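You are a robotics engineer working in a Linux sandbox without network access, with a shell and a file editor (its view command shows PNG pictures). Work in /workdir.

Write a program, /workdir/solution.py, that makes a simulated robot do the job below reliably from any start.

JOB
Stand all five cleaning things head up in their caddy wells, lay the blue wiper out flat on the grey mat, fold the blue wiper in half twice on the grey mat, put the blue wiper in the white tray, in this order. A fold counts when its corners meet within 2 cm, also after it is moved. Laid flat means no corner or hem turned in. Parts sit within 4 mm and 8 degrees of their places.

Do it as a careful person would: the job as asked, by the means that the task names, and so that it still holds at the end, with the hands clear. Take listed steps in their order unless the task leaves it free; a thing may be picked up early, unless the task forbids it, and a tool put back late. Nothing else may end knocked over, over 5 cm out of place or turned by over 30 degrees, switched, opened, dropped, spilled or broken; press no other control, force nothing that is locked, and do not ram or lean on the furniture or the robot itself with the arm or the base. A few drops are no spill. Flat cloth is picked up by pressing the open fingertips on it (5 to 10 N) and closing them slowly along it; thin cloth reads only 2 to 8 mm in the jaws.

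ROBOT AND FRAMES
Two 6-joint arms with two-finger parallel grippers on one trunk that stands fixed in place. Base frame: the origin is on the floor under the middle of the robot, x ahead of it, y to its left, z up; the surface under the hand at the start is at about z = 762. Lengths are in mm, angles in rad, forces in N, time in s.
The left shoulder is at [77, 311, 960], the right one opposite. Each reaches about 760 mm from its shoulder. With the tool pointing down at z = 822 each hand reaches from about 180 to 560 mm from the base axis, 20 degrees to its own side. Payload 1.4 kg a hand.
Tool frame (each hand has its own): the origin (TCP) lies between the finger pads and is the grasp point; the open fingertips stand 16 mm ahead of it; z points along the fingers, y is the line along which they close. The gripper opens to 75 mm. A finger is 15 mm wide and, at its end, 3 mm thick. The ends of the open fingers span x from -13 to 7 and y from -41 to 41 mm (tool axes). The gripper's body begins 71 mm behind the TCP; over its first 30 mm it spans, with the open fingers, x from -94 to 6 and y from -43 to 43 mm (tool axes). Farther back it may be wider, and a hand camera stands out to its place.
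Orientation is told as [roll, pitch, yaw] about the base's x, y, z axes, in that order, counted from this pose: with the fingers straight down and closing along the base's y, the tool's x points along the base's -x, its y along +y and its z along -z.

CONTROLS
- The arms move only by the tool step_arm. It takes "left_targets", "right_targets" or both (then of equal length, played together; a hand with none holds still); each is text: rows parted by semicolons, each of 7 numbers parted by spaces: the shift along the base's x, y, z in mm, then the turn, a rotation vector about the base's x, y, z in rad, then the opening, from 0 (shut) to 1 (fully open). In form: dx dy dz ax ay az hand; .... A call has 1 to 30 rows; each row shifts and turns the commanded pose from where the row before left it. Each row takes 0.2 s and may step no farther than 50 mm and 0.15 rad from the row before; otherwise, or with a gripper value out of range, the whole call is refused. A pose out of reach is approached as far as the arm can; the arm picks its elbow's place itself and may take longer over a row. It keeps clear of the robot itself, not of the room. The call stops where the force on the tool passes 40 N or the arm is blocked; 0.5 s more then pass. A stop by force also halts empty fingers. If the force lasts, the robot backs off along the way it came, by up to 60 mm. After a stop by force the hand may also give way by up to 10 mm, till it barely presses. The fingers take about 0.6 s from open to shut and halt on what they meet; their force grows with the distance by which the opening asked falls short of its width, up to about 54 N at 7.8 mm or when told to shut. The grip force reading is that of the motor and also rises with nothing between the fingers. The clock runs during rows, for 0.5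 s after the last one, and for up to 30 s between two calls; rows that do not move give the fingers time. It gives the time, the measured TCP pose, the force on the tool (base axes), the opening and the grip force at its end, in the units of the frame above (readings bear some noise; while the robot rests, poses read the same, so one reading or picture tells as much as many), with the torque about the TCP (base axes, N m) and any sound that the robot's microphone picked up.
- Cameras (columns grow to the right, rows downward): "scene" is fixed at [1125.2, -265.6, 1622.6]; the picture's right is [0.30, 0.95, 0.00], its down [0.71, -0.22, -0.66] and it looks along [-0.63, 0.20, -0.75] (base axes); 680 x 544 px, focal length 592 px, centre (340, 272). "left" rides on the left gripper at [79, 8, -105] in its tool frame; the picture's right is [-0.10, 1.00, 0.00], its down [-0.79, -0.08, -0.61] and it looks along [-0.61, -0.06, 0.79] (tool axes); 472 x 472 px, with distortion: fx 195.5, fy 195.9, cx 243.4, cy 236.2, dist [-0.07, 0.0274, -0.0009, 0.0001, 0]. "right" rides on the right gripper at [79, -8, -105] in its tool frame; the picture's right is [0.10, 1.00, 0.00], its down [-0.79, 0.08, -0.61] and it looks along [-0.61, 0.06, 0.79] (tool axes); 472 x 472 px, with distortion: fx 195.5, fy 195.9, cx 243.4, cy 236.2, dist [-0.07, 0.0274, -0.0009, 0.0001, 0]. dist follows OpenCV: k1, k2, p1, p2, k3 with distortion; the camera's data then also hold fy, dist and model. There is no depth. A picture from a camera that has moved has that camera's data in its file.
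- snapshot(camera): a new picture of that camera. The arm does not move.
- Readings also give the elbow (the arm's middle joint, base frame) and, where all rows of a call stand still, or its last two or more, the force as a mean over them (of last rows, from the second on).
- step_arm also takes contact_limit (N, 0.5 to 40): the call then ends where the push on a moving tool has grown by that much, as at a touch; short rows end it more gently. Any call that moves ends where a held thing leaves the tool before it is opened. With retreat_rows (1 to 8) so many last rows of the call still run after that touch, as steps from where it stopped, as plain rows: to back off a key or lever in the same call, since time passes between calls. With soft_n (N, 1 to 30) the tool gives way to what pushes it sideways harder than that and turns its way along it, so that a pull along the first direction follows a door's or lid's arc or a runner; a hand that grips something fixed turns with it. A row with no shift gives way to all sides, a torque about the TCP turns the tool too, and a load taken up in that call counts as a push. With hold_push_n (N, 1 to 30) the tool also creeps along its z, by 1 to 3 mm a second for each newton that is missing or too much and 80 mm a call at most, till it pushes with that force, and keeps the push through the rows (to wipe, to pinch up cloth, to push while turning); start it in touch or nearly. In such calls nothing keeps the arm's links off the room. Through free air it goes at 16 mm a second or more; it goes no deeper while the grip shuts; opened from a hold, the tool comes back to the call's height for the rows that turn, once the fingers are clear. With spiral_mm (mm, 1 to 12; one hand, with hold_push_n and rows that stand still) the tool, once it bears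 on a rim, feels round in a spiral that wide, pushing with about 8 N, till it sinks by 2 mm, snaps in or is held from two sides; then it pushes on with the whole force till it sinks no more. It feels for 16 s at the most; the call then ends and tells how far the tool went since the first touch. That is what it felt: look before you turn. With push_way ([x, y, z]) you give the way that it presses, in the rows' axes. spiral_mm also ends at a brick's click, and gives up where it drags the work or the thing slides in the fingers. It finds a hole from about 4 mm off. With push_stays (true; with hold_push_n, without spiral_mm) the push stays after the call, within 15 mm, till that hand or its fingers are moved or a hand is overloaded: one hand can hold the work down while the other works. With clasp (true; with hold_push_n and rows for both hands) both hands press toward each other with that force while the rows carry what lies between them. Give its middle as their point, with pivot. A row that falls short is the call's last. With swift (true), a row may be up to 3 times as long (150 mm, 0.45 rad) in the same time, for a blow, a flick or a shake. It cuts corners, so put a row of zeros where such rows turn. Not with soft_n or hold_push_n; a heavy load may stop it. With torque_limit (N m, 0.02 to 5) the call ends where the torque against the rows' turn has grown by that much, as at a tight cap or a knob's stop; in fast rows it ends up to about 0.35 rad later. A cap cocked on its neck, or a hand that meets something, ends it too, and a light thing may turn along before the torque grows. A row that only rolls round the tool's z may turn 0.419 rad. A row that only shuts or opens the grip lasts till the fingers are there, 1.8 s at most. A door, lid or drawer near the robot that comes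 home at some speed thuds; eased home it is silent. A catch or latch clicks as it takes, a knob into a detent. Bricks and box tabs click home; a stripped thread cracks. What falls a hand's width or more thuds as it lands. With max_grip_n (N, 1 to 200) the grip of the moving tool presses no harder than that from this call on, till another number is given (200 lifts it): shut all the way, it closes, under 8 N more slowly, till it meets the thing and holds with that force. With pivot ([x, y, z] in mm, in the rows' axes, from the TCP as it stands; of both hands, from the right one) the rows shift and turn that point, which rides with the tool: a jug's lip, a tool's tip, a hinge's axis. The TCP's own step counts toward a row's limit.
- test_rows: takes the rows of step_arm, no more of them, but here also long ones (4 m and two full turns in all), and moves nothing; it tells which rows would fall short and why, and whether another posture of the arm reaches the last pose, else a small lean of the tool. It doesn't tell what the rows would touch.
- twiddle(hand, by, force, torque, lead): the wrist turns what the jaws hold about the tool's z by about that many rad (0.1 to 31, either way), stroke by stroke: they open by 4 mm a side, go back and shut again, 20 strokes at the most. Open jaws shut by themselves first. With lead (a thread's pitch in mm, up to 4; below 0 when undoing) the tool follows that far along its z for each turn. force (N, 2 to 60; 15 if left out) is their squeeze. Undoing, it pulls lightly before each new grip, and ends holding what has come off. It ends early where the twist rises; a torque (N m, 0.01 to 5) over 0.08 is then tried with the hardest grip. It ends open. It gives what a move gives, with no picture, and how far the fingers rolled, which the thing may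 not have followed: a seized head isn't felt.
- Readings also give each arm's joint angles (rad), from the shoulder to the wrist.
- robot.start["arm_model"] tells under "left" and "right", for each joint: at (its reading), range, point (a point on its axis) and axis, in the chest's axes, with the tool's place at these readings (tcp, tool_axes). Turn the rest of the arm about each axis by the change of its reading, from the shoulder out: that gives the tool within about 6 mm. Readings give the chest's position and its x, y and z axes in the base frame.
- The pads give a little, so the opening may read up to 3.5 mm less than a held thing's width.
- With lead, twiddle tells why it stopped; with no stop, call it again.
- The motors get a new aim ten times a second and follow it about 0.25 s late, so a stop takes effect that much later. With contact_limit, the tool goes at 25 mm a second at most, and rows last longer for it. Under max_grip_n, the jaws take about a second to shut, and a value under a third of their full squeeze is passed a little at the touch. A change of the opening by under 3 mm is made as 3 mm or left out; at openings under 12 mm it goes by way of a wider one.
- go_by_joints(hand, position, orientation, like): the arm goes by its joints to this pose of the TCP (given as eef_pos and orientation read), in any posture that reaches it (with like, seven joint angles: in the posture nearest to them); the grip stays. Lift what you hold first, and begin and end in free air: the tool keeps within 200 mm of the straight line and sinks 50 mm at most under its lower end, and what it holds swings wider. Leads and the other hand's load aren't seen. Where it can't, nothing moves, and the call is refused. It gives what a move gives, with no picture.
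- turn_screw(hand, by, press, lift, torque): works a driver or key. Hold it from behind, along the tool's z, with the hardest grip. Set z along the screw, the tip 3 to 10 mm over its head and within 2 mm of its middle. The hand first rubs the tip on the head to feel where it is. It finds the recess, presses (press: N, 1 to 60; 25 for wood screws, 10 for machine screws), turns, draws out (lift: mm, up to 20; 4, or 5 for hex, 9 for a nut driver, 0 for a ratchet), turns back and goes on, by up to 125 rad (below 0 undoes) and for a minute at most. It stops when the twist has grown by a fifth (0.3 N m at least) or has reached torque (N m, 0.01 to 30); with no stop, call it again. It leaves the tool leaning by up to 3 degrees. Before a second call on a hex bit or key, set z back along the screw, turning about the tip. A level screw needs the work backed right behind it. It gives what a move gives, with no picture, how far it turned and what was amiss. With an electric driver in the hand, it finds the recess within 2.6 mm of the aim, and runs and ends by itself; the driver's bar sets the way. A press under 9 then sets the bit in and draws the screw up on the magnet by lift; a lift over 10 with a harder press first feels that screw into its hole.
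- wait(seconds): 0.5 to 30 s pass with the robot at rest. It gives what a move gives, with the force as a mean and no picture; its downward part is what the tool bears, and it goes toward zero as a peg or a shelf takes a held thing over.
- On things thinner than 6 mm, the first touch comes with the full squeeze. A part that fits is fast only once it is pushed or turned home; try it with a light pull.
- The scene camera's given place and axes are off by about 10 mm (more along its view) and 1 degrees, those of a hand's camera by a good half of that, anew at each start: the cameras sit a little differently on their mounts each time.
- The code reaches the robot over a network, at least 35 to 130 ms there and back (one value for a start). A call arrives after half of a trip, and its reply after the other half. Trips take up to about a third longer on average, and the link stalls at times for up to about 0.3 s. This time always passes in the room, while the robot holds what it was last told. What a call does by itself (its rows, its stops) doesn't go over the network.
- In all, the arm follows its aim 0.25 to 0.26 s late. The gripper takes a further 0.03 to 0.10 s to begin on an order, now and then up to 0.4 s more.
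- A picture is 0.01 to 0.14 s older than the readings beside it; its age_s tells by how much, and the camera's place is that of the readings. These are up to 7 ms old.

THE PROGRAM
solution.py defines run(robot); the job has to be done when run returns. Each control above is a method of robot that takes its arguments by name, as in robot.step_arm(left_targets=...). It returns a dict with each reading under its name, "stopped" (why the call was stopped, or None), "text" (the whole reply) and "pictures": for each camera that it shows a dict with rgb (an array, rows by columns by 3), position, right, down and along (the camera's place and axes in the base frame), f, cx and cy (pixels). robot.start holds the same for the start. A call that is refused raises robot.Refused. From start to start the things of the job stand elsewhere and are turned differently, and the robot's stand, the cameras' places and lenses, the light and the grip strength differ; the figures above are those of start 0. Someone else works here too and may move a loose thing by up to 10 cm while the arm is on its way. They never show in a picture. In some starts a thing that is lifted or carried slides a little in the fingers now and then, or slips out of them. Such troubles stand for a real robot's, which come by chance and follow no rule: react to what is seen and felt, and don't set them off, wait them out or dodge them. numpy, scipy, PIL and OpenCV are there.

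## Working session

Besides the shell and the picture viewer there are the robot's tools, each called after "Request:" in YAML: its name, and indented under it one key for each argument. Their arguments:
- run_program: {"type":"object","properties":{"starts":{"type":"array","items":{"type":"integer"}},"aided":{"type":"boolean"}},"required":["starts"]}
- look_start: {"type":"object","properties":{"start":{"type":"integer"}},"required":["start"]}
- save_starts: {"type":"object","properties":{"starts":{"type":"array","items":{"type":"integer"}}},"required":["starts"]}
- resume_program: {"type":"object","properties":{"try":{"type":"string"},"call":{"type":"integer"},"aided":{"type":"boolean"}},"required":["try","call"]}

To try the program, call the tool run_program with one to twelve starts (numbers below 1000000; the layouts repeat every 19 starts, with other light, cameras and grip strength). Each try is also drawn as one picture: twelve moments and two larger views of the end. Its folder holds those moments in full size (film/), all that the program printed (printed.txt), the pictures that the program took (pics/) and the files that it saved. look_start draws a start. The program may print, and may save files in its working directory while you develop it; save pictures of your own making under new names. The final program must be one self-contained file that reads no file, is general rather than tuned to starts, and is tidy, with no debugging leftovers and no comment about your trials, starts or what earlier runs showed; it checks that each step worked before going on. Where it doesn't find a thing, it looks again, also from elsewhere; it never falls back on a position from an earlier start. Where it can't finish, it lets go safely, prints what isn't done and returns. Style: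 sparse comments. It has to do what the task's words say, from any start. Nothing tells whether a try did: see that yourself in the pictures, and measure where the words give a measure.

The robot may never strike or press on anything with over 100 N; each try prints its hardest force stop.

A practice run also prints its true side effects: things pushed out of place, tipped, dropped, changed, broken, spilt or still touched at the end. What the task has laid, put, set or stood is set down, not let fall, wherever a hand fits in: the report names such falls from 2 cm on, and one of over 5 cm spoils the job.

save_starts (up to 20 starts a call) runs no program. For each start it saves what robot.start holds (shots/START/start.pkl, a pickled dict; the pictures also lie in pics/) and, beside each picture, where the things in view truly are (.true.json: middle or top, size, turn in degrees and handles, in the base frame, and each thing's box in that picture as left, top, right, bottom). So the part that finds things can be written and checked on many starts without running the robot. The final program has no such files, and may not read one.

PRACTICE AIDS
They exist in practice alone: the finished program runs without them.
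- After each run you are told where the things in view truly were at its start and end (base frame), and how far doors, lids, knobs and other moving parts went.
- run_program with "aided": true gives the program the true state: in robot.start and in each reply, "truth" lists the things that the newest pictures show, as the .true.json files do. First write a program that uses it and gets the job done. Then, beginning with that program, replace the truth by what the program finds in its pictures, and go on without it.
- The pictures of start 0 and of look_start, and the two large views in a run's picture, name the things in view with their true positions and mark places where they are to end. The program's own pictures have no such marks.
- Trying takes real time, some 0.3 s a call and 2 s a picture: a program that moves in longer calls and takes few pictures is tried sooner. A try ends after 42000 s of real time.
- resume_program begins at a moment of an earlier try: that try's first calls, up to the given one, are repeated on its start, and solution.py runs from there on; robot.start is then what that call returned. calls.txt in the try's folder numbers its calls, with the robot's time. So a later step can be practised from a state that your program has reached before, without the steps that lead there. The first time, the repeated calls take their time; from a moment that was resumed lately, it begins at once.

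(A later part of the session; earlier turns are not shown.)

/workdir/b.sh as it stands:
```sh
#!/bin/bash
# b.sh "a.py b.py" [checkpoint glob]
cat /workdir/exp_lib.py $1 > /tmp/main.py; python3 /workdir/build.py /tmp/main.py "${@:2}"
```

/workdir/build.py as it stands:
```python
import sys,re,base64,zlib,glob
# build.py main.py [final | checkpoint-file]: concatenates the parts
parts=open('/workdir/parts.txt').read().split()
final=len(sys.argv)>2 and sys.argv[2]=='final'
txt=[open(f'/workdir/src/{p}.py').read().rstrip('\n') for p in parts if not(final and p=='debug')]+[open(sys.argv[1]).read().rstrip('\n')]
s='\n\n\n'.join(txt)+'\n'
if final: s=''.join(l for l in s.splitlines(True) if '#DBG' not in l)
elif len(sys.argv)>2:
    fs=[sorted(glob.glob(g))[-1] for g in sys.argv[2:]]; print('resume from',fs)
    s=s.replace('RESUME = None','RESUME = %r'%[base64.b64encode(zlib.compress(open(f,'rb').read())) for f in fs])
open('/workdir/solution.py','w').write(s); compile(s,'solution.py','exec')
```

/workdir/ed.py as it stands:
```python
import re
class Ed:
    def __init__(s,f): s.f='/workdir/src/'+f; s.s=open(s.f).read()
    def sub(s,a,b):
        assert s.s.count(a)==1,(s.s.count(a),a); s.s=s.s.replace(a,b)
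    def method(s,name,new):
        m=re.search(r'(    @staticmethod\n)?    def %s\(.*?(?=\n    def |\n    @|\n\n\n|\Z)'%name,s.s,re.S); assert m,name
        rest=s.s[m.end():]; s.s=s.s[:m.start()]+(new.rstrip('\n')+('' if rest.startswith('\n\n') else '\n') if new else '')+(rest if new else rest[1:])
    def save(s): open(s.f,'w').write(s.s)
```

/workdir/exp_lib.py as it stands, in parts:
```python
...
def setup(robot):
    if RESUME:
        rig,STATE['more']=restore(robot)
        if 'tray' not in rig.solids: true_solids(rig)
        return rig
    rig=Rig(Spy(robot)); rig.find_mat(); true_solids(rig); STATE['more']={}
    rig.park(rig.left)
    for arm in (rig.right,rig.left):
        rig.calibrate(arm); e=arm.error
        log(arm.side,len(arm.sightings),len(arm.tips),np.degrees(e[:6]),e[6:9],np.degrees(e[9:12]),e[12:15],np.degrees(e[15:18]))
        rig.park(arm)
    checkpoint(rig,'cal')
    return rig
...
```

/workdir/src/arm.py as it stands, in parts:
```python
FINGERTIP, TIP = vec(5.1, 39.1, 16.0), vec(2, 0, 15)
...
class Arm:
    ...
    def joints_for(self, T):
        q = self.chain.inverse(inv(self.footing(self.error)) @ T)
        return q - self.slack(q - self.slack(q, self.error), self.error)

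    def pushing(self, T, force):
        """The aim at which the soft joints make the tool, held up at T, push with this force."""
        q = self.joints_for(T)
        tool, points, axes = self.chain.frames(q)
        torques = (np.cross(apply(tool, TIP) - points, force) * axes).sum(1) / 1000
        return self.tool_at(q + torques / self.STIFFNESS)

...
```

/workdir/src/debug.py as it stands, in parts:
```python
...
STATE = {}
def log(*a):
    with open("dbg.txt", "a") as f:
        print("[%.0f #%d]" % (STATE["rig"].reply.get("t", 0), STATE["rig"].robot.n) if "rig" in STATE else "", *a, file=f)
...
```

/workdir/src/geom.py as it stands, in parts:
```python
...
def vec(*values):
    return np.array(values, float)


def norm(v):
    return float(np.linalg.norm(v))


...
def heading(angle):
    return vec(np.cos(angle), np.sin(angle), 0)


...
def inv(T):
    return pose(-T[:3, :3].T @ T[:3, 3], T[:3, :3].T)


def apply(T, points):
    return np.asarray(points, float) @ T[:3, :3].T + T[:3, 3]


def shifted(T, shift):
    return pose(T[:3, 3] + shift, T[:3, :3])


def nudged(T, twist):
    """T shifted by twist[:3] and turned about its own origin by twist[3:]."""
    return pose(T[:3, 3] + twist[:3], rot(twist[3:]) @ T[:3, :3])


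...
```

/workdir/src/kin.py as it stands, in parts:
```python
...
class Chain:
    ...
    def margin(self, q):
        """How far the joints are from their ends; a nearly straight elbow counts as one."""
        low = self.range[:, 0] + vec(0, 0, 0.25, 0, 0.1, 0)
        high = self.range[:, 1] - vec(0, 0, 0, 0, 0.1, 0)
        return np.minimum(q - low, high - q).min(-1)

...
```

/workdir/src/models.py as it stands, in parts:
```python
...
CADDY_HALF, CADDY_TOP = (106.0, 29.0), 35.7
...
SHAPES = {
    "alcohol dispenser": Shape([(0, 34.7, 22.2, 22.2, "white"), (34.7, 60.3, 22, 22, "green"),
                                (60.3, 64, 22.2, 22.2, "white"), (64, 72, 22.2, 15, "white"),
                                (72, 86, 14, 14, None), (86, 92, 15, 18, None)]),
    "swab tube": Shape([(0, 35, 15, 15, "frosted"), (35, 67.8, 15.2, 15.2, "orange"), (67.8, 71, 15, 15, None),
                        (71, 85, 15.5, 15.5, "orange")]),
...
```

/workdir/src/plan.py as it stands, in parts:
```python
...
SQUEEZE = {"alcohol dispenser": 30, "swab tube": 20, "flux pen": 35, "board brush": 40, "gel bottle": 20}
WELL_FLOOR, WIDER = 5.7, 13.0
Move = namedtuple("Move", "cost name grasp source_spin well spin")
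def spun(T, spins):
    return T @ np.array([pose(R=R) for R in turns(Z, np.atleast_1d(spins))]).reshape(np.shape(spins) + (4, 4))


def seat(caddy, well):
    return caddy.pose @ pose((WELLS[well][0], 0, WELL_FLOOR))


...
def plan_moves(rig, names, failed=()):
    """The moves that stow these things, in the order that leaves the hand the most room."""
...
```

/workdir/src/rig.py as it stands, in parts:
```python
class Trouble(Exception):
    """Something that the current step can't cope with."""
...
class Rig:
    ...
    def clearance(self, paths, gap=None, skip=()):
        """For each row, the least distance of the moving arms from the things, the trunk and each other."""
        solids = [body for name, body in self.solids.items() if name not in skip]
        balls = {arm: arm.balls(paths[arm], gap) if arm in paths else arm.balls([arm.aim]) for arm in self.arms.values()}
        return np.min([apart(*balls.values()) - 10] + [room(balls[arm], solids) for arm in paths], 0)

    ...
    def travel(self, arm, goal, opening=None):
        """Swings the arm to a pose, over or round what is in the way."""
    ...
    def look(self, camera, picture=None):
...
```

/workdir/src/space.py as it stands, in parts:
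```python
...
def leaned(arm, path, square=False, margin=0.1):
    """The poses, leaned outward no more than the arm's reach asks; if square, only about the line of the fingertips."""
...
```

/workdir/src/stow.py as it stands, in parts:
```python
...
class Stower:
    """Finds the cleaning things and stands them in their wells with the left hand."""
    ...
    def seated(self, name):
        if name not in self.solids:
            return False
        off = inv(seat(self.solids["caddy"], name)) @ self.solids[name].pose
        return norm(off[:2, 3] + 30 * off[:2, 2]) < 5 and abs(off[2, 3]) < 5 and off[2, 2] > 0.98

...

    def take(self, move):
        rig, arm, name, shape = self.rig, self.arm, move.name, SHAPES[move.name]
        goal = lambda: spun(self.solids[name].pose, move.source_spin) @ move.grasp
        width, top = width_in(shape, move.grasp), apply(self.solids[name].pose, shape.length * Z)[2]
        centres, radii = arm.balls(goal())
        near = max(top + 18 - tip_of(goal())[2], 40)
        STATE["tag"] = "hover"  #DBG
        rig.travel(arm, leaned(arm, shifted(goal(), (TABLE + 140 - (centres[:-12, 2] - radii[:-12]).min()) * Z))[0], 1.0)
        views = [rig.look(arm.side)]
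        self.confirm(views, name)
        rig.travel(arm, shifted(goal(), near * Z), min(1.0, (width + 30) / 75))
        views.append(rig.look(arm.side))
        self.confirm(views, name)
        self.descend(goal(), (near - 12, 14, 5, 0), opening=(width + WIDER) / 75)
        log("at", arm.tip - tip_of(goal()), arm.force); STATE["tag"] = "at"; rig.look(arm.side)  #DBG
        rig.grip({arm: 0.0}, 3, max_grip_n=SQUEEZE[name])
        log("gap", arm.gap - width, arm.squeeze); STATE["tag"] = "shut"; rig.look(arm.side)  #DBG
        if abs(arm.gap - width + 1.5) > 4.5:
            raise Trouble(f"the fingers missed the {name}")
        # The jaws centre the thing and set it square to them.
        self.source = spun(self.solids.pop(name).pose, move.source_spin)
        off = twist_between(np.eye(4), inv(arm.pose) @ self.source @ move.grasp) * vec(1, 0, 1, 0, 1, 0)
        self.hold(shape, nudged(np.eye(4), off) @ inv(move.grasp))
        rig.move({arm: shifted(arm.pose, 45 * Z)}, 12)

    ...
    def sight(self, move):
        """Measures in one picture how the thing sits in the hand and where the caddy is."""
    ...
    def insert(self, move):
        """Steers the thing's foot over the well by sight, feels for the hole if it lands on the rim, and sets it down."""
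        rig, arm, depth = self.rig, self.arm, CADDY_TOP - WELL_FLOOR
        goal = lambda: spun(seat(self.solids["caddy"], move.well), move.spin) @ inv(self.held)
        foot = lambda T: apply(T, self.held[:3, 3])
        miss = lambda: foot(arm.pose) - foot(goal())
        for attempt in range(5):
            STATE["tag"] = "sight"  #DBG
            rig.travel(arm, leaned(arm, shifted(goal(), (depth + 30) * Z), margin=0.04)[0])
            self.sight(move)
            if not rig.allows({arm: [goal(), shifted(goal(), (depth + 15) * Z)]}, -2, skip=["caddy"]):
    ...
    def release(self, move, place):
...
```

```bash
cd /workdir && cat > exp_e.py <<'E'
def main(rig):
    s = Stower(rig)
    move = plan_moves(rig, [n for n in SHAPES if not s.seated(n)])[0]
    try: s.take(move)
    except Trouble as t: log('TROUBLE', t)
E
./b.sh exp_e.py runs/093_start22/cp_0145_stowed.pkl
```

```text
resume from ['runs/093_start22/cp_0145_stowed.pkl']
```

Request:
resume_program:
  try: "093_start22"
  call: 145
  aided: true

```text
start 22: the program ran to its end; ended at 234 s after 2 calls; force stops 0; side effects: none; picture: runs/094_start22/film.png
truly, at the start (base frame, mm): cleaning caddy middle [514.0, 508.0, 778.0], turned 103.0 degrees; alcohol dispenser middle [524.0, 282.0, 806.0], turned -141.0 degrees; swab tube middle [413.0, 513.0, 803.0], turned -1.0 degrees; flux pen middle [347.0, 408.0, 767.0], turned 15.0 degrees; board brush middle [293.0, 379.0, 776.0], turned 3.0 degrees; cleaning gel bottle middle [409.0, 344.0, 804.0], turned 85.0 degrees; blue wiper middle [289.0, -260.0, 779.0], its own corners [[230.0, -208.0, 761.0], [260.0, -343.0, 761.0], [331.0, -325.0, 774.0], [337.0, -153.0, 761.0]], 27% lying open; grey mat top [405.0, 50.0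, 762.0], turned -90.0 degrees; wiper tray top [628.0, -277.0, 764.0], turned -88.0 degrees
truly, at the end (base frame, mm): cleaning caddy middle [514.0, 508.0, 778.0], turned 103.0 degrees; alcohol dispenser middle [524.0, 282.0, 806.0], turned -141.0 degrees; swab tube middle [413.0, 513.0, 803.0], turned -1.0 degrees; flux pen middle [512.0, 522.0, 826.0], turned 76.0 degrees; board brush middle [503.0, 556.0, 830.0], turned 103.0 degrees; cleaning gel bottle middle [495.0, 593.0, 810.0], turned 95.0 degrees; blue wiper middle [289.0, -260.0, 779.0], its own corners [[230.0, -208.0, 761.0], [260.0, -343.0, 761.0], [331.0, -325.0, 774.0], [337.0, -153.0, 761.0]], 27% lying open; grey mat top [405.0, 50.0, 762.0], turned -90.0 degrees; wiper tray top [628.0, -277.0, 764.0], turned -88.0 degrees; white plastic bag middle [631.0, 661.0, 788.0]; cloth pouch middle [736.0, 611.0, 780.0]
```

```bash
cd /workdir && cat runs/094_start22/dbg.txt runs/094_start22/trace.txt; sed -n 143,156p runs/093_start22/calls.txt; tail -4 runs/094_start22/calls.txt
```

```text
[234 #147] confirm bot s0.00 f0 u0.19 [ -86.2 -248.9   -6. ] tilt 0/0
[234 #147] TROUBLE the gel bottle isn't where it was seen
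#146 234.2 l n29 d [-104.4 -170.    -6.8] lag [ 2.   7.1 17.1] q [-1.81, -2.0, -1.23, 1.62, -1.36, -1.95] F [ 1.7  1.3 -0.7]  
143 223.6 s step_arm
144 224.6 s step_arm
145 226.4 s step_arm
146 233.1 s step_arm
147 233.2 s snapshot
148 234.8 s step_arm
149 234.9 s snapshot
150 235.9 s step_arm
151 236.9 s step_arm
152 238.2 s step_arm
153 239.2 s step_arm
154 239.3 s snapshot
155 242.6 s step_arm
156 242.8 s snapshot
144 224.6 s step_arm
145 226.4 s step_arm
146 234.2 s step_arm
147 234.4 s snapshot
```

```bash
cd /workdir && sed -i "s/        if 'tray' not in rig.solids: true_solids(rig)/        if 'caddy' not in rig.solids: true_solids(rig)/" exp_lib.py && python3 - <<'E'
import glob,re
for d in sorted(glob.glob('runs/093_*')):
    name=None; o=[]; sp=False
    for l in open(d+'/dbg.txt'):
        w=l.split()
        if len(w)<3: continue
        if w[2]=='MOVE': name=w[4][:3]
        if w[2]=='rim': rim=re.findall(r'\[([^\]]*)\]',l)[1]
        if w[2]=='in': o.append('%s%s r[%s] i[%s]'%('*' if sp else '',name,' '.join(rim.split()),' '.join(re.findall(r'\[([^\]]*)\]',l)[1].split())))
        if w[2]=='SPIRAL': sp=True; o[-1]+=' S[%s]'%' '.join(re.findall(r'\[([^\]]*)\]',l)[1].split())
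    print(d[9:], ' | '.join(x for x in o if x[0]!='*'))
E
```

```text
start20 tub r[0.3 0.6 34.] i[-0.9 0.4 20.1] | bot r[-0. 0.5 34.5] i[-0.9 0.2 20.5] | dis r[-0.2 0. 32.5] i[-0.6 -0.2 22.6] | tub r[-0.6 -0.2 31.5] i[0.2 0.9 25.4] S[3. 2.8 -0.5]
start21 dis r[-1.1 0.6 28.6] i[-1.3 -0.1 23.5] | dis r[1.9 0.1 39.9] i[-0.5 -0.7 16.8] | bru r[0.1 0.1 34.5] i[2.2 -0.4 23.8] | bru r[-0.3 -0. 35.] i[2.2 0. 23.2] | bru r[1.1 -0.7 34.1] i[2.6 -0.2 22.5] | pen r[0.3 -0.2 34.] i[0.1 0.5 23.7] | pen r[-0.1 0.5 34.9] i[0.6 0.9 29.] S[5.3 4.2 -1.7]
start22 bot r[-0.6 -0.9 30.3] i[0.7 -0.4 25.5] S[0.4 -0.3 1.3]
start23 bru r[-0.4 0.5 34.8] i[4.7 1.1 26.5] S[6. 0.3 -0.7]
start25 bot r[0.6 -0.1 33.] i[2.8 0.3 30.2] S[-3.3 -6.2 1.1]
start26 dis r[0.1 -0.3 33.3] i[-0.5 -0.1 20.8] | tub r[-1.2 0. 32.8] i[2.4 0.8 30.7] S[9. 2.4 29.8]
start29 dis r[1.6 -1.1 37.1] i[-0.9 -0.1 17.9] | tub r[0.6 0.3 40.5] i[0.9 0.5 19.9] | pen r[-0.4 -0.2 33.9] i[1.4 1.2 26.9] S[7.7 1.3 24.5]
start30 bot r[-0.8 0.3 32.7] i[2.6 0.5 30.3] S[1.3 -2.5 29.7]
start31 bot r[-0.4 0.1 30.] i[-0.7 -0.7 22.3] | bru r[0.4 0.1 34.3] i[2.6 -0.3 30.1] S[1.9 -5. 2.2]
start32 tub r[1.9 0.6 36.2] i[0.3 0.8 22.1] | dis r[0. -0.4 34.5] i[0.6 0.5 23.2] | dis r[0.5 -0.4 36.7] i[6.2 1.5 31.7] S[3.1 -2.6 30.7]
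start33 dis r[-0.9 0.1 27.5] i[-0.6 -0.5 23.5] | dis r[0. 0.4 34.9] i[-1.5 0.5 15.7] | tub r[-1.4 0.3 31.8] i[0.6 0.4 29.] S[4.5 -4.2 -0.8]
start37 bot r[-0.6 0.2 35.7] i[5.4 -2.1 30.3] S[20.1 -4.2 29.9]
```

```bash
cd /workdir; cat tv.py
```

```text
exec(open('dev.py').read())
# tv.py run tags ncols [first last] : hand pictures with fitted outlines
ims=[]; lo,hi=(map(int,sys.argv[4:6]) if len(sys.argv)>5 else (0,9999)); S=float(os.environ.get('S',1.5))
for r in sys.argv[1].split(','):
  if ':' in r: r,a=r.split(':'); lo,hi=map(int,a.split('-'))
  D=load_run('runs/'+r)
  for e in D['log']:
    if (sys.argv[2]=='all' or e['tag'] in sys.argv[2].split(',')) and lo<=e['n']<=hi:
        v=covered_view(D,e); im=up(np.clip(255*(v.image/255)**.75,0,255).astype(np.uint8),S)
        for n,T in e.get('bodies',{}).items():
            b=Body({**SHAPES,'caddy':CADDY,'tray':TRAY}[n],T); w=apply(T,b.shape.outline(apply(inv(T),v.eye))[0]); px=v.project(w[~hidden(w,v.eye,[b])])
            for p in (px[v.shows(px)]+.5)*S: im[int(p[1]),int(p[0])]=(255,0,0) if n!='caddy' else (255,255,0)
        if e['cam']!='scene': im=im[:int(330*S),int(70*S):int(400*S)][::-1,::-1] if not os.environ.get('FULL') else im[::-1,::-1]
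        else: im=cv2.resize(im,None,fx=330/680,fy=330/680,interpolation=cv2.INTER_AREA)
        im=np.ascontiguousarray(im); text(im,f"{r[4:]} #{e['n']} {e['tag']}"); ims.append(im)
save('a',grid(ims,int(sys.argv[3])))
```

```bash
cd /workdir && python3 - <<'E'
from ed import Ed
e=Ed('arm.py')
e.sub('''    def pushing(self, T, force):''','''    def pushing(self, T, force, point=TIP):''')
e.sub("np.cross(apply(tool, TIP) - points, force)","np.cross(apply(tool, point) - points, force)")
e.save()
e=Ed('stow.py')
e.sub('''    def take(self, move):''','''    def steer(self, goal, point=TIP, within=1.0, opening=None):
        """Dips down to a pose again and again, aiming off by the misses so far. Gives what the arm trails on its way down."""
        arm, lag = self.arm, np.zeros(3)
        for _ in range(5):
            if not self.rig.move({arm: [shifted(goal, lag + 14 * Z), shifted(goal, lag)]}, 10, opening and {arm: opening}):
                raise Trouble("the left hand was stopped")
            miss = apply(goal, point) - apply(arm.pose, point)
            lag = np.clip(lag + miss, -15, 15)
            if norm(miss * vec(1, 1, 0.5)) < within:
                break
        log("steer", _, miss, lag)  #DBG
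        return lag

    def enter(self, move, off=np.zeros(3)):
        """Dips one edge of the foot into the well, draws it against the wall and rights the thing, pressing lightly."""
        rig, arm, shape = self.rig, self.arm, SHAPES[move.name]
        mouth = shifted(spun(seat(self.solids["caddy"], move.well), move.spin), DEPTH * Z + off)
        radius, foot = norm(np.atleast_1d(shape.sections[0][2])), self.held[:3, 3]
        angle = 0.8 / np.sqrt(radius)

        def tilted(way, part, ahead, up):
            return nudged(mouth, np.r_[ahead * way + up * Z, part * angle * np.cross(Z, way)]) @ inv(self.held)

        def ease(way):
            T = tilted(way, 1, 0, 0)
            return min(arm.chain.margin(arm.joints_for(T)) * 60, rig.clearance({arm: [T]}, skip=["caddy"])[0], 8) - abs(way @ T[:3, 1])

        way = max((mouth[:3, :3] @ heading(k * np.pi / 4) for k in range(1, 9, 1 if shape.round else 2)), key=ease)
        lag = self.steer(tilted(way, 1, -3, radius * angle + 3), foot)
        stops = [tilted(way, 1, -3, 0), arm.pushing(tilted(way, 1, -2, 0), -2 * Z, foot)]
        stops += [arm.pushing(tilted(way, part, 0, 3 * part - 3), 0.8 * way * (part > 0) - 3 * Z, foot) for part in (1, 0.2, 0)]
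        for T in stops:
            rig.move({arm: shifted(T, lag)}, 6)
            log("  step", apply(arm.pose, foot) - mouth[:3, 3] + off, arm.force)  #DBG
        log("in", way, "ease %.0f" % ease(way), off, apply(arm.pose, foot) - mouth[:3, 3] + off, arm.force); STATE["tag"] = "in"; rig.look(arm.side)  #DBG
        return lag

    def take(self, move):''')
e.save()
e=Ed('plan.py'); e.sub("WELL_FLOOR, WIDER = 5.7, 13.0","DEPTH, WIDER = 30.0, 13.0"); e.sub("0, WELL_FLOOR))","0, CADDY_TOP - DEPTH))"); e.save()
e=Ed('stow.py'); e.sub("CADDY_TOP - WELL_FLOOR","DEPTH"); e.save()
E
cat > exp_e.py <<'E'
def main(rig):
    s = Stower(rig); arm=rig.left
    for k in range(5):
        move = plan_moves(rig, [n for n in SHAPES if not s.seated(n)])[0]
        log("MOVE", move.name)
        s.take(move)
        goal = lambda: spun(seat(s.solids["caddy"], move.well), move.spin) @ inv(s.held)
        for off in ((2.5,0,0),(-2.5,0,0),(0,2.5,0),(0,-2.5,0),(0,0,0)):
            STATE['tag']='sight'
            rig.travel(arm, leaned(arm, shifted(goal(), (DEPTH + 22) * Z), margin=0.04)[0])
            s.sight(move)
            lag=s.enter(move, np.array(off))
            if any(off): rig.move({arm: [arm.pose, shifted(goal(), (DEPTH + 25) * Z)]}, 8)
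        rig.move({arm: [shifted(goal(), lag), shifted(arm.pushing(goal(), -2 * Z, s.held[:3,3]), lag - 2 * Z)]}, 6)
        log('home', apply(arm.pose, s.held[:3,3])-apply(goal(), s.held[:3,3]))
        s.release(move, goal() @ s.held)
E
./b.sh exp_e.py runs/093_start22/cp_0062_found.pkl; cat src/geom.py | head -80
```

```text
resume from ['runs/093_start22/cp_0062_found.pkl']
import functools
import itertools
from collections import namedtuple

import cv2
import numpy as np
from scipy import ndimage, optimize
from scipy.spatial.transform import Rotation

X, Y, Z = np.eye(3)
TOOL_DOWN = np.diag([-1.0, 1.0, -1.0])
SIDES = ("left", "right")


def vec(*values):
    return np.array(values, float)


def norm(v):
    return float(np.linalg.norm(v))


def unit(v):
    v = np.asarray(v, float)
    return v / np.maximum(np.linalg.norm(v, axis=-1, keepdims=True), 1e-9)


def rot(rotvec):
    return cv2.Rodrigues(np.asarray(rotvec, float))[0]


def rotvec(R):
    return Rotation.from_matrix(R[:3, :3]).as_rotvec()


def wrap(angle, period=2 * np.pi):
    return (angle + period / 2) % period - period / 2


def heading(angle):
    return vec(np.cos(angle), np.sin(angle), 0)


def bearing(v):
    return float(np.arctan2(v[1], v[0]))


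def pose(p=(0, 0, 0), R=None):
    T = np.eye(4)
    T[:3, 3] = p
    if R is not None:
        T[:3, :3] = R
    return T


def inv(T):
    return pose(-T[:3, :3].T @ T[:3, 3], T[:3, :3].T)


def apply(T, points):
    return np.asarray(points, float) @ T[:3, :3].T + T[:3, 3]


def shifted(T, shift):
    return pose(T[:3, 3] + shift, T[:3, :3])


def nudged(T, twist):
    """T shifted by twist[:3] and turned about its own origin by twist[3:]."""
    return pose(T[:3, 3] + twist[:3], rot(twist[3:]) @ T[:3, :3])


def twist_between(A, B):
    return np.r_[B[:3, 3] - A[:3, 3], rotvec(B[:3, :3] @ A[:3, :3].T)]


def tool_pose(p, yaw=0.0, lean=0.0, way=0.0):
    """Fingers down, turned by yaw, then leaned so that they point toward the heading `way`."""
    return pose(p, rot(lean * np.cross(heading(way), Z)) @ rot(yaw * Z) @ TOOL_DOWN)
```

Request:
resume_program:
  try: "093_start22"
  call: 62
  aided: true

```text
start 22: the program ran to its end; ended at 643 s after 398 calls; force stops 0; side effects: none; picture: runs/095_start22/film.png
truly, at the start (base frame, mm): cleaning caddy middle [514.0, 508.0, 778.0], turned 103.0 degrees; alcohol dispenser middle [524.0, 282.0, 806.0], turned -141.0 degrees; swab tube middle [413.0, 513.0, 803.0], turned -1.0 degrees; flux pen middle [347.0, 408.0, 767.0], turned 15.0 degrees; board brush middle [293.0, 379.0, 776.0], turned 3.0 degrees; cleaning gel bottle middle [409.0, 344.0, 804.0], turned 85.0 degrees; blue wiper middle [289.0, -260.0, 779.0], its own corners [[230.0, -208.0, 761.0], [260.0, -343.0, 761.0], [331.0, -325.0, 774.0], [337.0, -153.0, 761.0]], 27% lying open; grey mat top [405.0, 50.0, 762.0], turned -90.0 degrees; wiper tray top [628.0, -277.0, 764.0], turned -88.0 degrees
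truly, at the end (base frame, mm): cleaning caddy middle [509.0, 507.0, 778.0], turned 105.0 degrees; alcohol dispenser middle [529.0, 433.0, 812.0], turned 126.0 degrees; swab tube middle [515.0, 484.0, 809.0], turned 129.0 degrees; flux pen middle [448.0, 461.0, 768.0], turned -168.0 degrees; board brush middle [497.0, 553.0, 830.0], turned 105.0 degrees; blue wiper middle [289.0, -260.0, 779.0], its own corners [[230.0, -208.0, 761.0], [260.0, -343.0, 761.0], [331.0, -325.0, 774.0], [337.0, -153.0, 761.0]], 27% lying open; grey mat top [405.0, 50.0, 762.0], turned -90.0 degrees; wiper tray top [628.0, -277.0, 764.0], turned -88.0 degrees; white plastic bag middle [631.0, 661.0, 788.0]; cloth pouch middle [736.0, 611.0, 780.0]; maroon pouch middle [901.0, 546.0, 771.0]; bench wiper middle [849.0, 201.0, 763.0], its own corners [[1036.0, 56.0, 763.0], [993.0, 377.0, 765.0], [673.0, 341.0, 763.0], [715.0, 20.0, 764.0]], 100% lying open
```

```bash
cd /workdir; grep -v "step\|confirm\|sight0" runs/095_start22/dbg.txt | cut -c1-150 | sed 's/  */ /g'
```

```text
[98 #62] MOVE gel bottle
[106 #70] at [0.1 1.3 0.3] [0.5 0.6 1. ]
[108 #72] gap -0.6999999999999993 16.3
[112 #76] sight cad s0.97 f265 u1.00 [ 2.2 -1.9 0.3] tilt 0/0 [ 1.8 -1.1 0.6]
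[115 #77] steer 0 [ 0.5 -0.3 -0.1] [ 0.5 -0.3 -0.1]
[122 #82] in [-1. 0. 0.] ease 8 [2.5 0. 0. ] [ -2.7 -1.1 -13.7] [-2.4 -0.2 -0.7]
[125 #86] sight cad s0.99 f277 u1.00 [ 1.4 -0.8 0.7] tilt 0/0 [-1.7 0.9 0.6]
[130 #88] steer 1 [ 0.6 -0.5 1.2] [-0.2 -1.5 -1.6]
[137 #93] in [-1. 0. 0.] ease 8 [-2.5 0. 0. ] [ -3.1 -0.3 -14.6] [-4.3 -3. -0.7]
[140 #97] sight cad s0.99 f273 u1.00 [ 2.6 -1.1 0.4] tilt 0/0 [-1.6 -0.5 -0.3]
[143 #98] steer 0 [ 0.3 0.1 -0.9] [ 0.3 0.1 -0.9]
[150 #103] in [-1. 0. 0.] ease 8 [0. 2.5 0. ] [ -3.7 1.4 -13.1] [-3.9 -2. -1.1]
[153 #107] sight cad s0.98 f271 u1.00 [ 1.7 -1.2 0.8] tilt 0/0 [-1.5 -0.3 0.5]
[160 #111] steer 3 [ 0.5 0.4 -0.3] [ 1.8 -0.6 0.5]
[168 #116] in [-1. 0. 0.] ease 8 [ 0. -2.5 0. ] [ -0.9 -1.7 -11.2] [-3.9 -3. -0.3]
[171 #120] sight cad s0.99 f270 u1.00 [1.5 0.1 0.7] tilt 0/0 [-1.6 1.2 -0.3]
[180 #125] steer 4 [2.3 0.4 2. ] [ 3. -1.4 -0.4]
[187 #130] in [-1. 0. 0.] ease 8 [0 0 0] [ -1. -2. -11.6] [-1.9 -1.1 -0.4]
[189 #132] home [-0.5 -0.1 -0.2]
[193 #135] MOVE board brush
[203 #143] at [ 0.9 -0.2 1.5] [-0.4 0.6 0.3]
[205 #145] gap -0.8000000000000007 32.5
[214 #149] sight cad s0.74 f139 u1.00 [2. 0.6 1.5] tilt 0/0 [-0.7 0.4 0.7]
[220 #152] steer 2 [0.5 0.7 0.1] [ 1.1 -2. -4.8]
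[227 #157] in [ 0.9 -0.5 0. ] ease 7 [2.5 0. 0. ] [ 5.6 -0.1 -1. ] [ 0.9 -0.7 3.5]
[230 #161] sight cad s0.78 f118 u1.00 [2.2 0.6 1.3] tilt 0/0 [ 0.1 0. -0.1]
[239 #166] steer 4 [ 0. -1.4 1.1] [ 0.2 -2.1 -3.4]
[247 #171] in [ 0.9 -0.5 0. ] ease 7 [-2.5 0. 0. ] [ -6.9 -2.8 -12.9] [2.8 0.5 0.4]
[250 #175] sight cad s0.84 f117 u1.00 [1.8 0.2 1.4] tilt 0/0 [-0.6 -0.4 0.2]
[259 #180] steer 4 [ 0.2 0.6 -2.3] [ 0.3 -0.2 -5.7]
[267 #185] in [ 0.9 -0.5 0. ] ease 7 [0. 2.5 0. ] [-1. 3.3 -2.3] [-1.8 -1.2 5.7]
[270 #189] sight cad s0.81 f122 u1.00 [ 3. -1.7 1.3] tilt 0/0 [ 1.4 -1.9 -0.2]
[279 #194] steer 4 [-1.4 0.7 -1. ] [ 0.4 -0. -6. ]
[286 #199] in [ 0.9 -0.5 0. ] ease 7 [ 0. -2.5 0. ] [ -5.4 -0.9 -15.4] [1.4 0.2 1.2]
[290 #203] sight cad s0.68 f107 u1.00 [1.9 0.2 1.6] tilt 0/0 [-1.3 1.8 0.3]
[299 #208] steer 4 [-0.1 -1.3 -0. ] [ 0.7 0.5 -3.8]
[306 #213] in [ 0.9 -0.5 0. ] ease 7 [0 0 0] [ -4.8 -2.4 -13.1] [2.7 0.2 0.6]
[309 #215] home [-2.5 -2.7 -2.4]
[314 #218] MOVE flux pen
[326 #226] at [-0.8 0.1 1.7] [-0.4 0.1 2.3]
[328 #228] gap -0.9000000000000004 31.7
[336 #232] sight cad s0.96 f118 u1.00 [0.3 2. 1.4] tilt 0/0 [-1.7 1.8 -0.2]
[345 #237] steer 4 [-1.1 -1.4 -1.7] [ 0. 1.5 -4.5]
[353 #242] in [-0.7 -0.7 -0. ] ease 7 [2.5 0. 0. ] [ -1.3 -4.3 -16.1] [-1.2 0.6 -0.5]
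[356 #246] sight cad s0.96 f124 u1.00 [0.9 1.2 1.5] tilt 0/0 [ 0.6 -0.8 0.1]
[364 #250] steer 3 [-0.1 0.6 0.7] [-0.4 2.3 -4. ]
[372 #255] in [-0.7 -0.7 -0. ] ease 7 [-2.5 0. 0. ] [ -2.2 -4.2 -14.7] [-0.6 -0.6 0. ]
[375 #259] sight cad s0.96 f121 u1.00 [0.8 0.9 1.5] tilt 0/0 [-0. -0.3 -0. ]
[382 #262] steer 2 [-0.1 0.8 0.7] [ 0.6 2. -4.9]
[389 #267] in [-0.7 -0.7 -0. ] ease 7 [0. 2.5 0. ] [2.5 4.9 1.8] [-1.4 -0.9 3.7]
[392 #271] sight cad s0.97 f118 u1.00 [0.9 1.1 1.3] tilt 1/0 [ 0. 0.2 -0.2]
[402 #276] steer 4 [ 0.2 -0.5 -1.4] [ 0.7 1.5 -4.9]
[409 #281] in [-0.7 -0.7 -0. ] ease 7 [ 0. -2.5 0. ] [ -1.9 -6.6 -13.4] [-0.5 0.1 -0.5]
[413 #285] sight cad s0.96 f120 u1.00 [-0. 3.7 1.6] tilt 1/0 [-0.9 1.5 0.4]
[417 #287] steer 1 [ 0.7 -0.3 0.8] [ 1.6 1.9 -4. ]
[426 #292] in [-0.7 -0.7 -0. ] ease 7 [0 0 0] [1.2 1.2 2. ] [-1.9 0.4 4.3]
[428 #294] home [ 2.5 3.4 31. ]
[433 #297] MOVE swab tube
[445 #305] at [ 0.1 -0.2 0.1] [ 1.1 -0.3 0.7]
[447 #307] gap 0.3000000000000007 16.8
[455 #311] sight cad s0.96 f172 u1.00 [2.2 0.3 2. ] tilt 0/0 [ 2. -2.4 0.4]
[462 #315] steer 3 [0.2 0.1 1.6] [ 1.1 5.1 -3.8]
[469 #320] in [ 0. -1. -0.] ease 8 [2.5 0. 0. ] [ -3.5 -5.3 -14.7] [-4.4 -1.2 -0.6]
[472 #324] sight1 tub s0.61 f58 u0.00 [ 0.9 -2.1 3. ] tilt 6/5 [-6.2 0.1 2.8]
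[472 #324] sight cad s0.95 f181 u1.00 [ 1.2 -0.4 0.5] tilt 0/0 [-1. -0.8 -1.5]
[480 #329] steer 4 [-2.4 -1.1 -3.3] [-1.2 5.4 -4.9]
[486 #334] in [ 0. -1. -0.] ease 8 [-2.5 0. 0. ] [ -2.7 -3.9 -14.8] [ 0.6 -0.9 -0.6]
[489 #338] sight1 tub s0.56 f51 u0.00 [ 1.1 -1.7 3.3] tilt 5/4 [-5.5 -0.2 3. ]
[489 #338] sight cad s0.96 f191 u1.00 [ 0.8 -0.2 0.9] tilt 0/0 [-0.3 0.2 0.3]
[496 #342] steer 3 [ 0.5 -0.5 -1.4] [ 1.1 5. -1.8]
[503 #347] in [ 0. -1. -0.] ease 8 [0. 2.5 0. ] [ -2.3 -4.8 -12.8] [-4.3 -1.8 -0.4]
[506 #351] sight1 tub s0.59 f52 u0.00 [ 1.7 -2.1 3. ] tilt 5/5 [-6.3 0. 2.2]
[506 #351] sight cad s0.95 f189 u1.00 [ 1.2 -0.5 0.6] tilt 0/0 [ 0.4 -0.3 -0.3]
[514 #356] steer 4 [1.7 0.1 3.6] [ 0.9 4.7 -0.9]
[520 #361] in [ 0. -1. -0.] ease 8 [ 0. -2.5 0. ] [ -2.4 -5.6 -11. ] [ 1.2 -0.2 0.2]
[524 #365] sight1 tub s0.59 f49 u0.00 [ 1.3 -1.1 3.3] tilt 6/5 [-6.9 0.1 2. ]
[524 #365] sight cad s0.91 f178 u1.00 [0.7 0.6 0.8] tilt 0/0 [-0.4 1. 0.3]
[530 #369] steer 3 [0. 0.4 0.4] [ 0.3 6.3 -3.6]
[536 #374] in [ 0. -1. 0.] ease 8 [0 0 0] [ -2.1 -3.7 -14.1] [4.1 1.1 0.4]
[538 #376] home [-1.6 -1.4 2.1]
[542 #379] MOVE alcohol dispenser
[550 #387] at [-0.4 -1.3 0.1] [-3. -0.6 0.4]
[552 #389] gap -1.1999999999999957 26.6
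[558 #393] sight1 dis s0.70 f59 u0.00 [0.4 1. 2.5] tilt 0/0 [-2.5 -0.1 0.2]
[558 #393] sight cad s0.89 f107 u1.00 [ 0.5 -0.7 -0.5] tilt 0/0 [-0.6 -1.3 -1.3]
[563 #396] steer 2 [-0.8 -0.2 1. ] [ 0.6 3.9 -1. ]
[569 #401] in [-0.7 0.7 -0. ] ease 8 [2.5 0. 0. ] [ -0.5 -1.4 -14.1] [-2. -1. -0.5]
[572 #405] sight cad s0.82 f99 u1.00 [ 2.5 -2.2 0. ] tilt 0/0 [ 0.6 -2.6 0.8]
[580 #410] steer 4 [-2.8 -0.6 -0.8] [-0.9 2.9 -3.9]
[587 #415] in [-0.7 0.7 -0. ] ease 8 [-2.5 0. 0. ] [ -1.8 -0.6 -15.8] [-0.9 0.2 -1.5]
[590 #419] sight cad s0.81 f101 u1.00 [ 2.1 -2.2 -0.5] tilt 1/0 [-0.3 -0. -0.3]
[596 #422] steer 2 [ 0.6 -0.2 -0.8] [1.4 4.2 0.5]
[602 #427] in [-0.7 0.7 -0. ] ease 7 [0. 2.5 0. ] [ -1. 0.7 -12. ] [ 0. -0.5 -1.3]
[605 #431] sight cad s0.81 f102 u1.00 [ 2.3 -2.3 -0.3] tilt 1/0 [-0. -0.2 0.5]
[614 #436] steer 4 [-1.2 0.5 -1.9] [-1.5 5.3 -3.2]
[620 #441] in [-0.7 0.7 -0. ] ease 8 [ 0. -2.5 0. ] [ -2.2 0.1 -14.5] [-3.7 0.4 -0.8]
[623 #445] sight1 dis s0.71 f62 u0.00 [ 0.6 -2.4 2.8] tilt 3/3 [-2. -0. 3.8]
[623 #445] sight cad s0.82 f105 u1.00 [ 2.3 -2.2 -0.1] tilt 1/0 [-0.2 -0. 0.2]
[631 #450] steer 4 [-0.2 0.3 -1.6] [-0.6 5.6 -0.8]
[637 #455] in [-0.7 0.7 -0. ] ease 8 [0 0 0] [ -1.8 -0.1 -11.9] [-6.2 -0.6 -1.4]
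[639 #457] home [-1.1 0.6 1.4]
```

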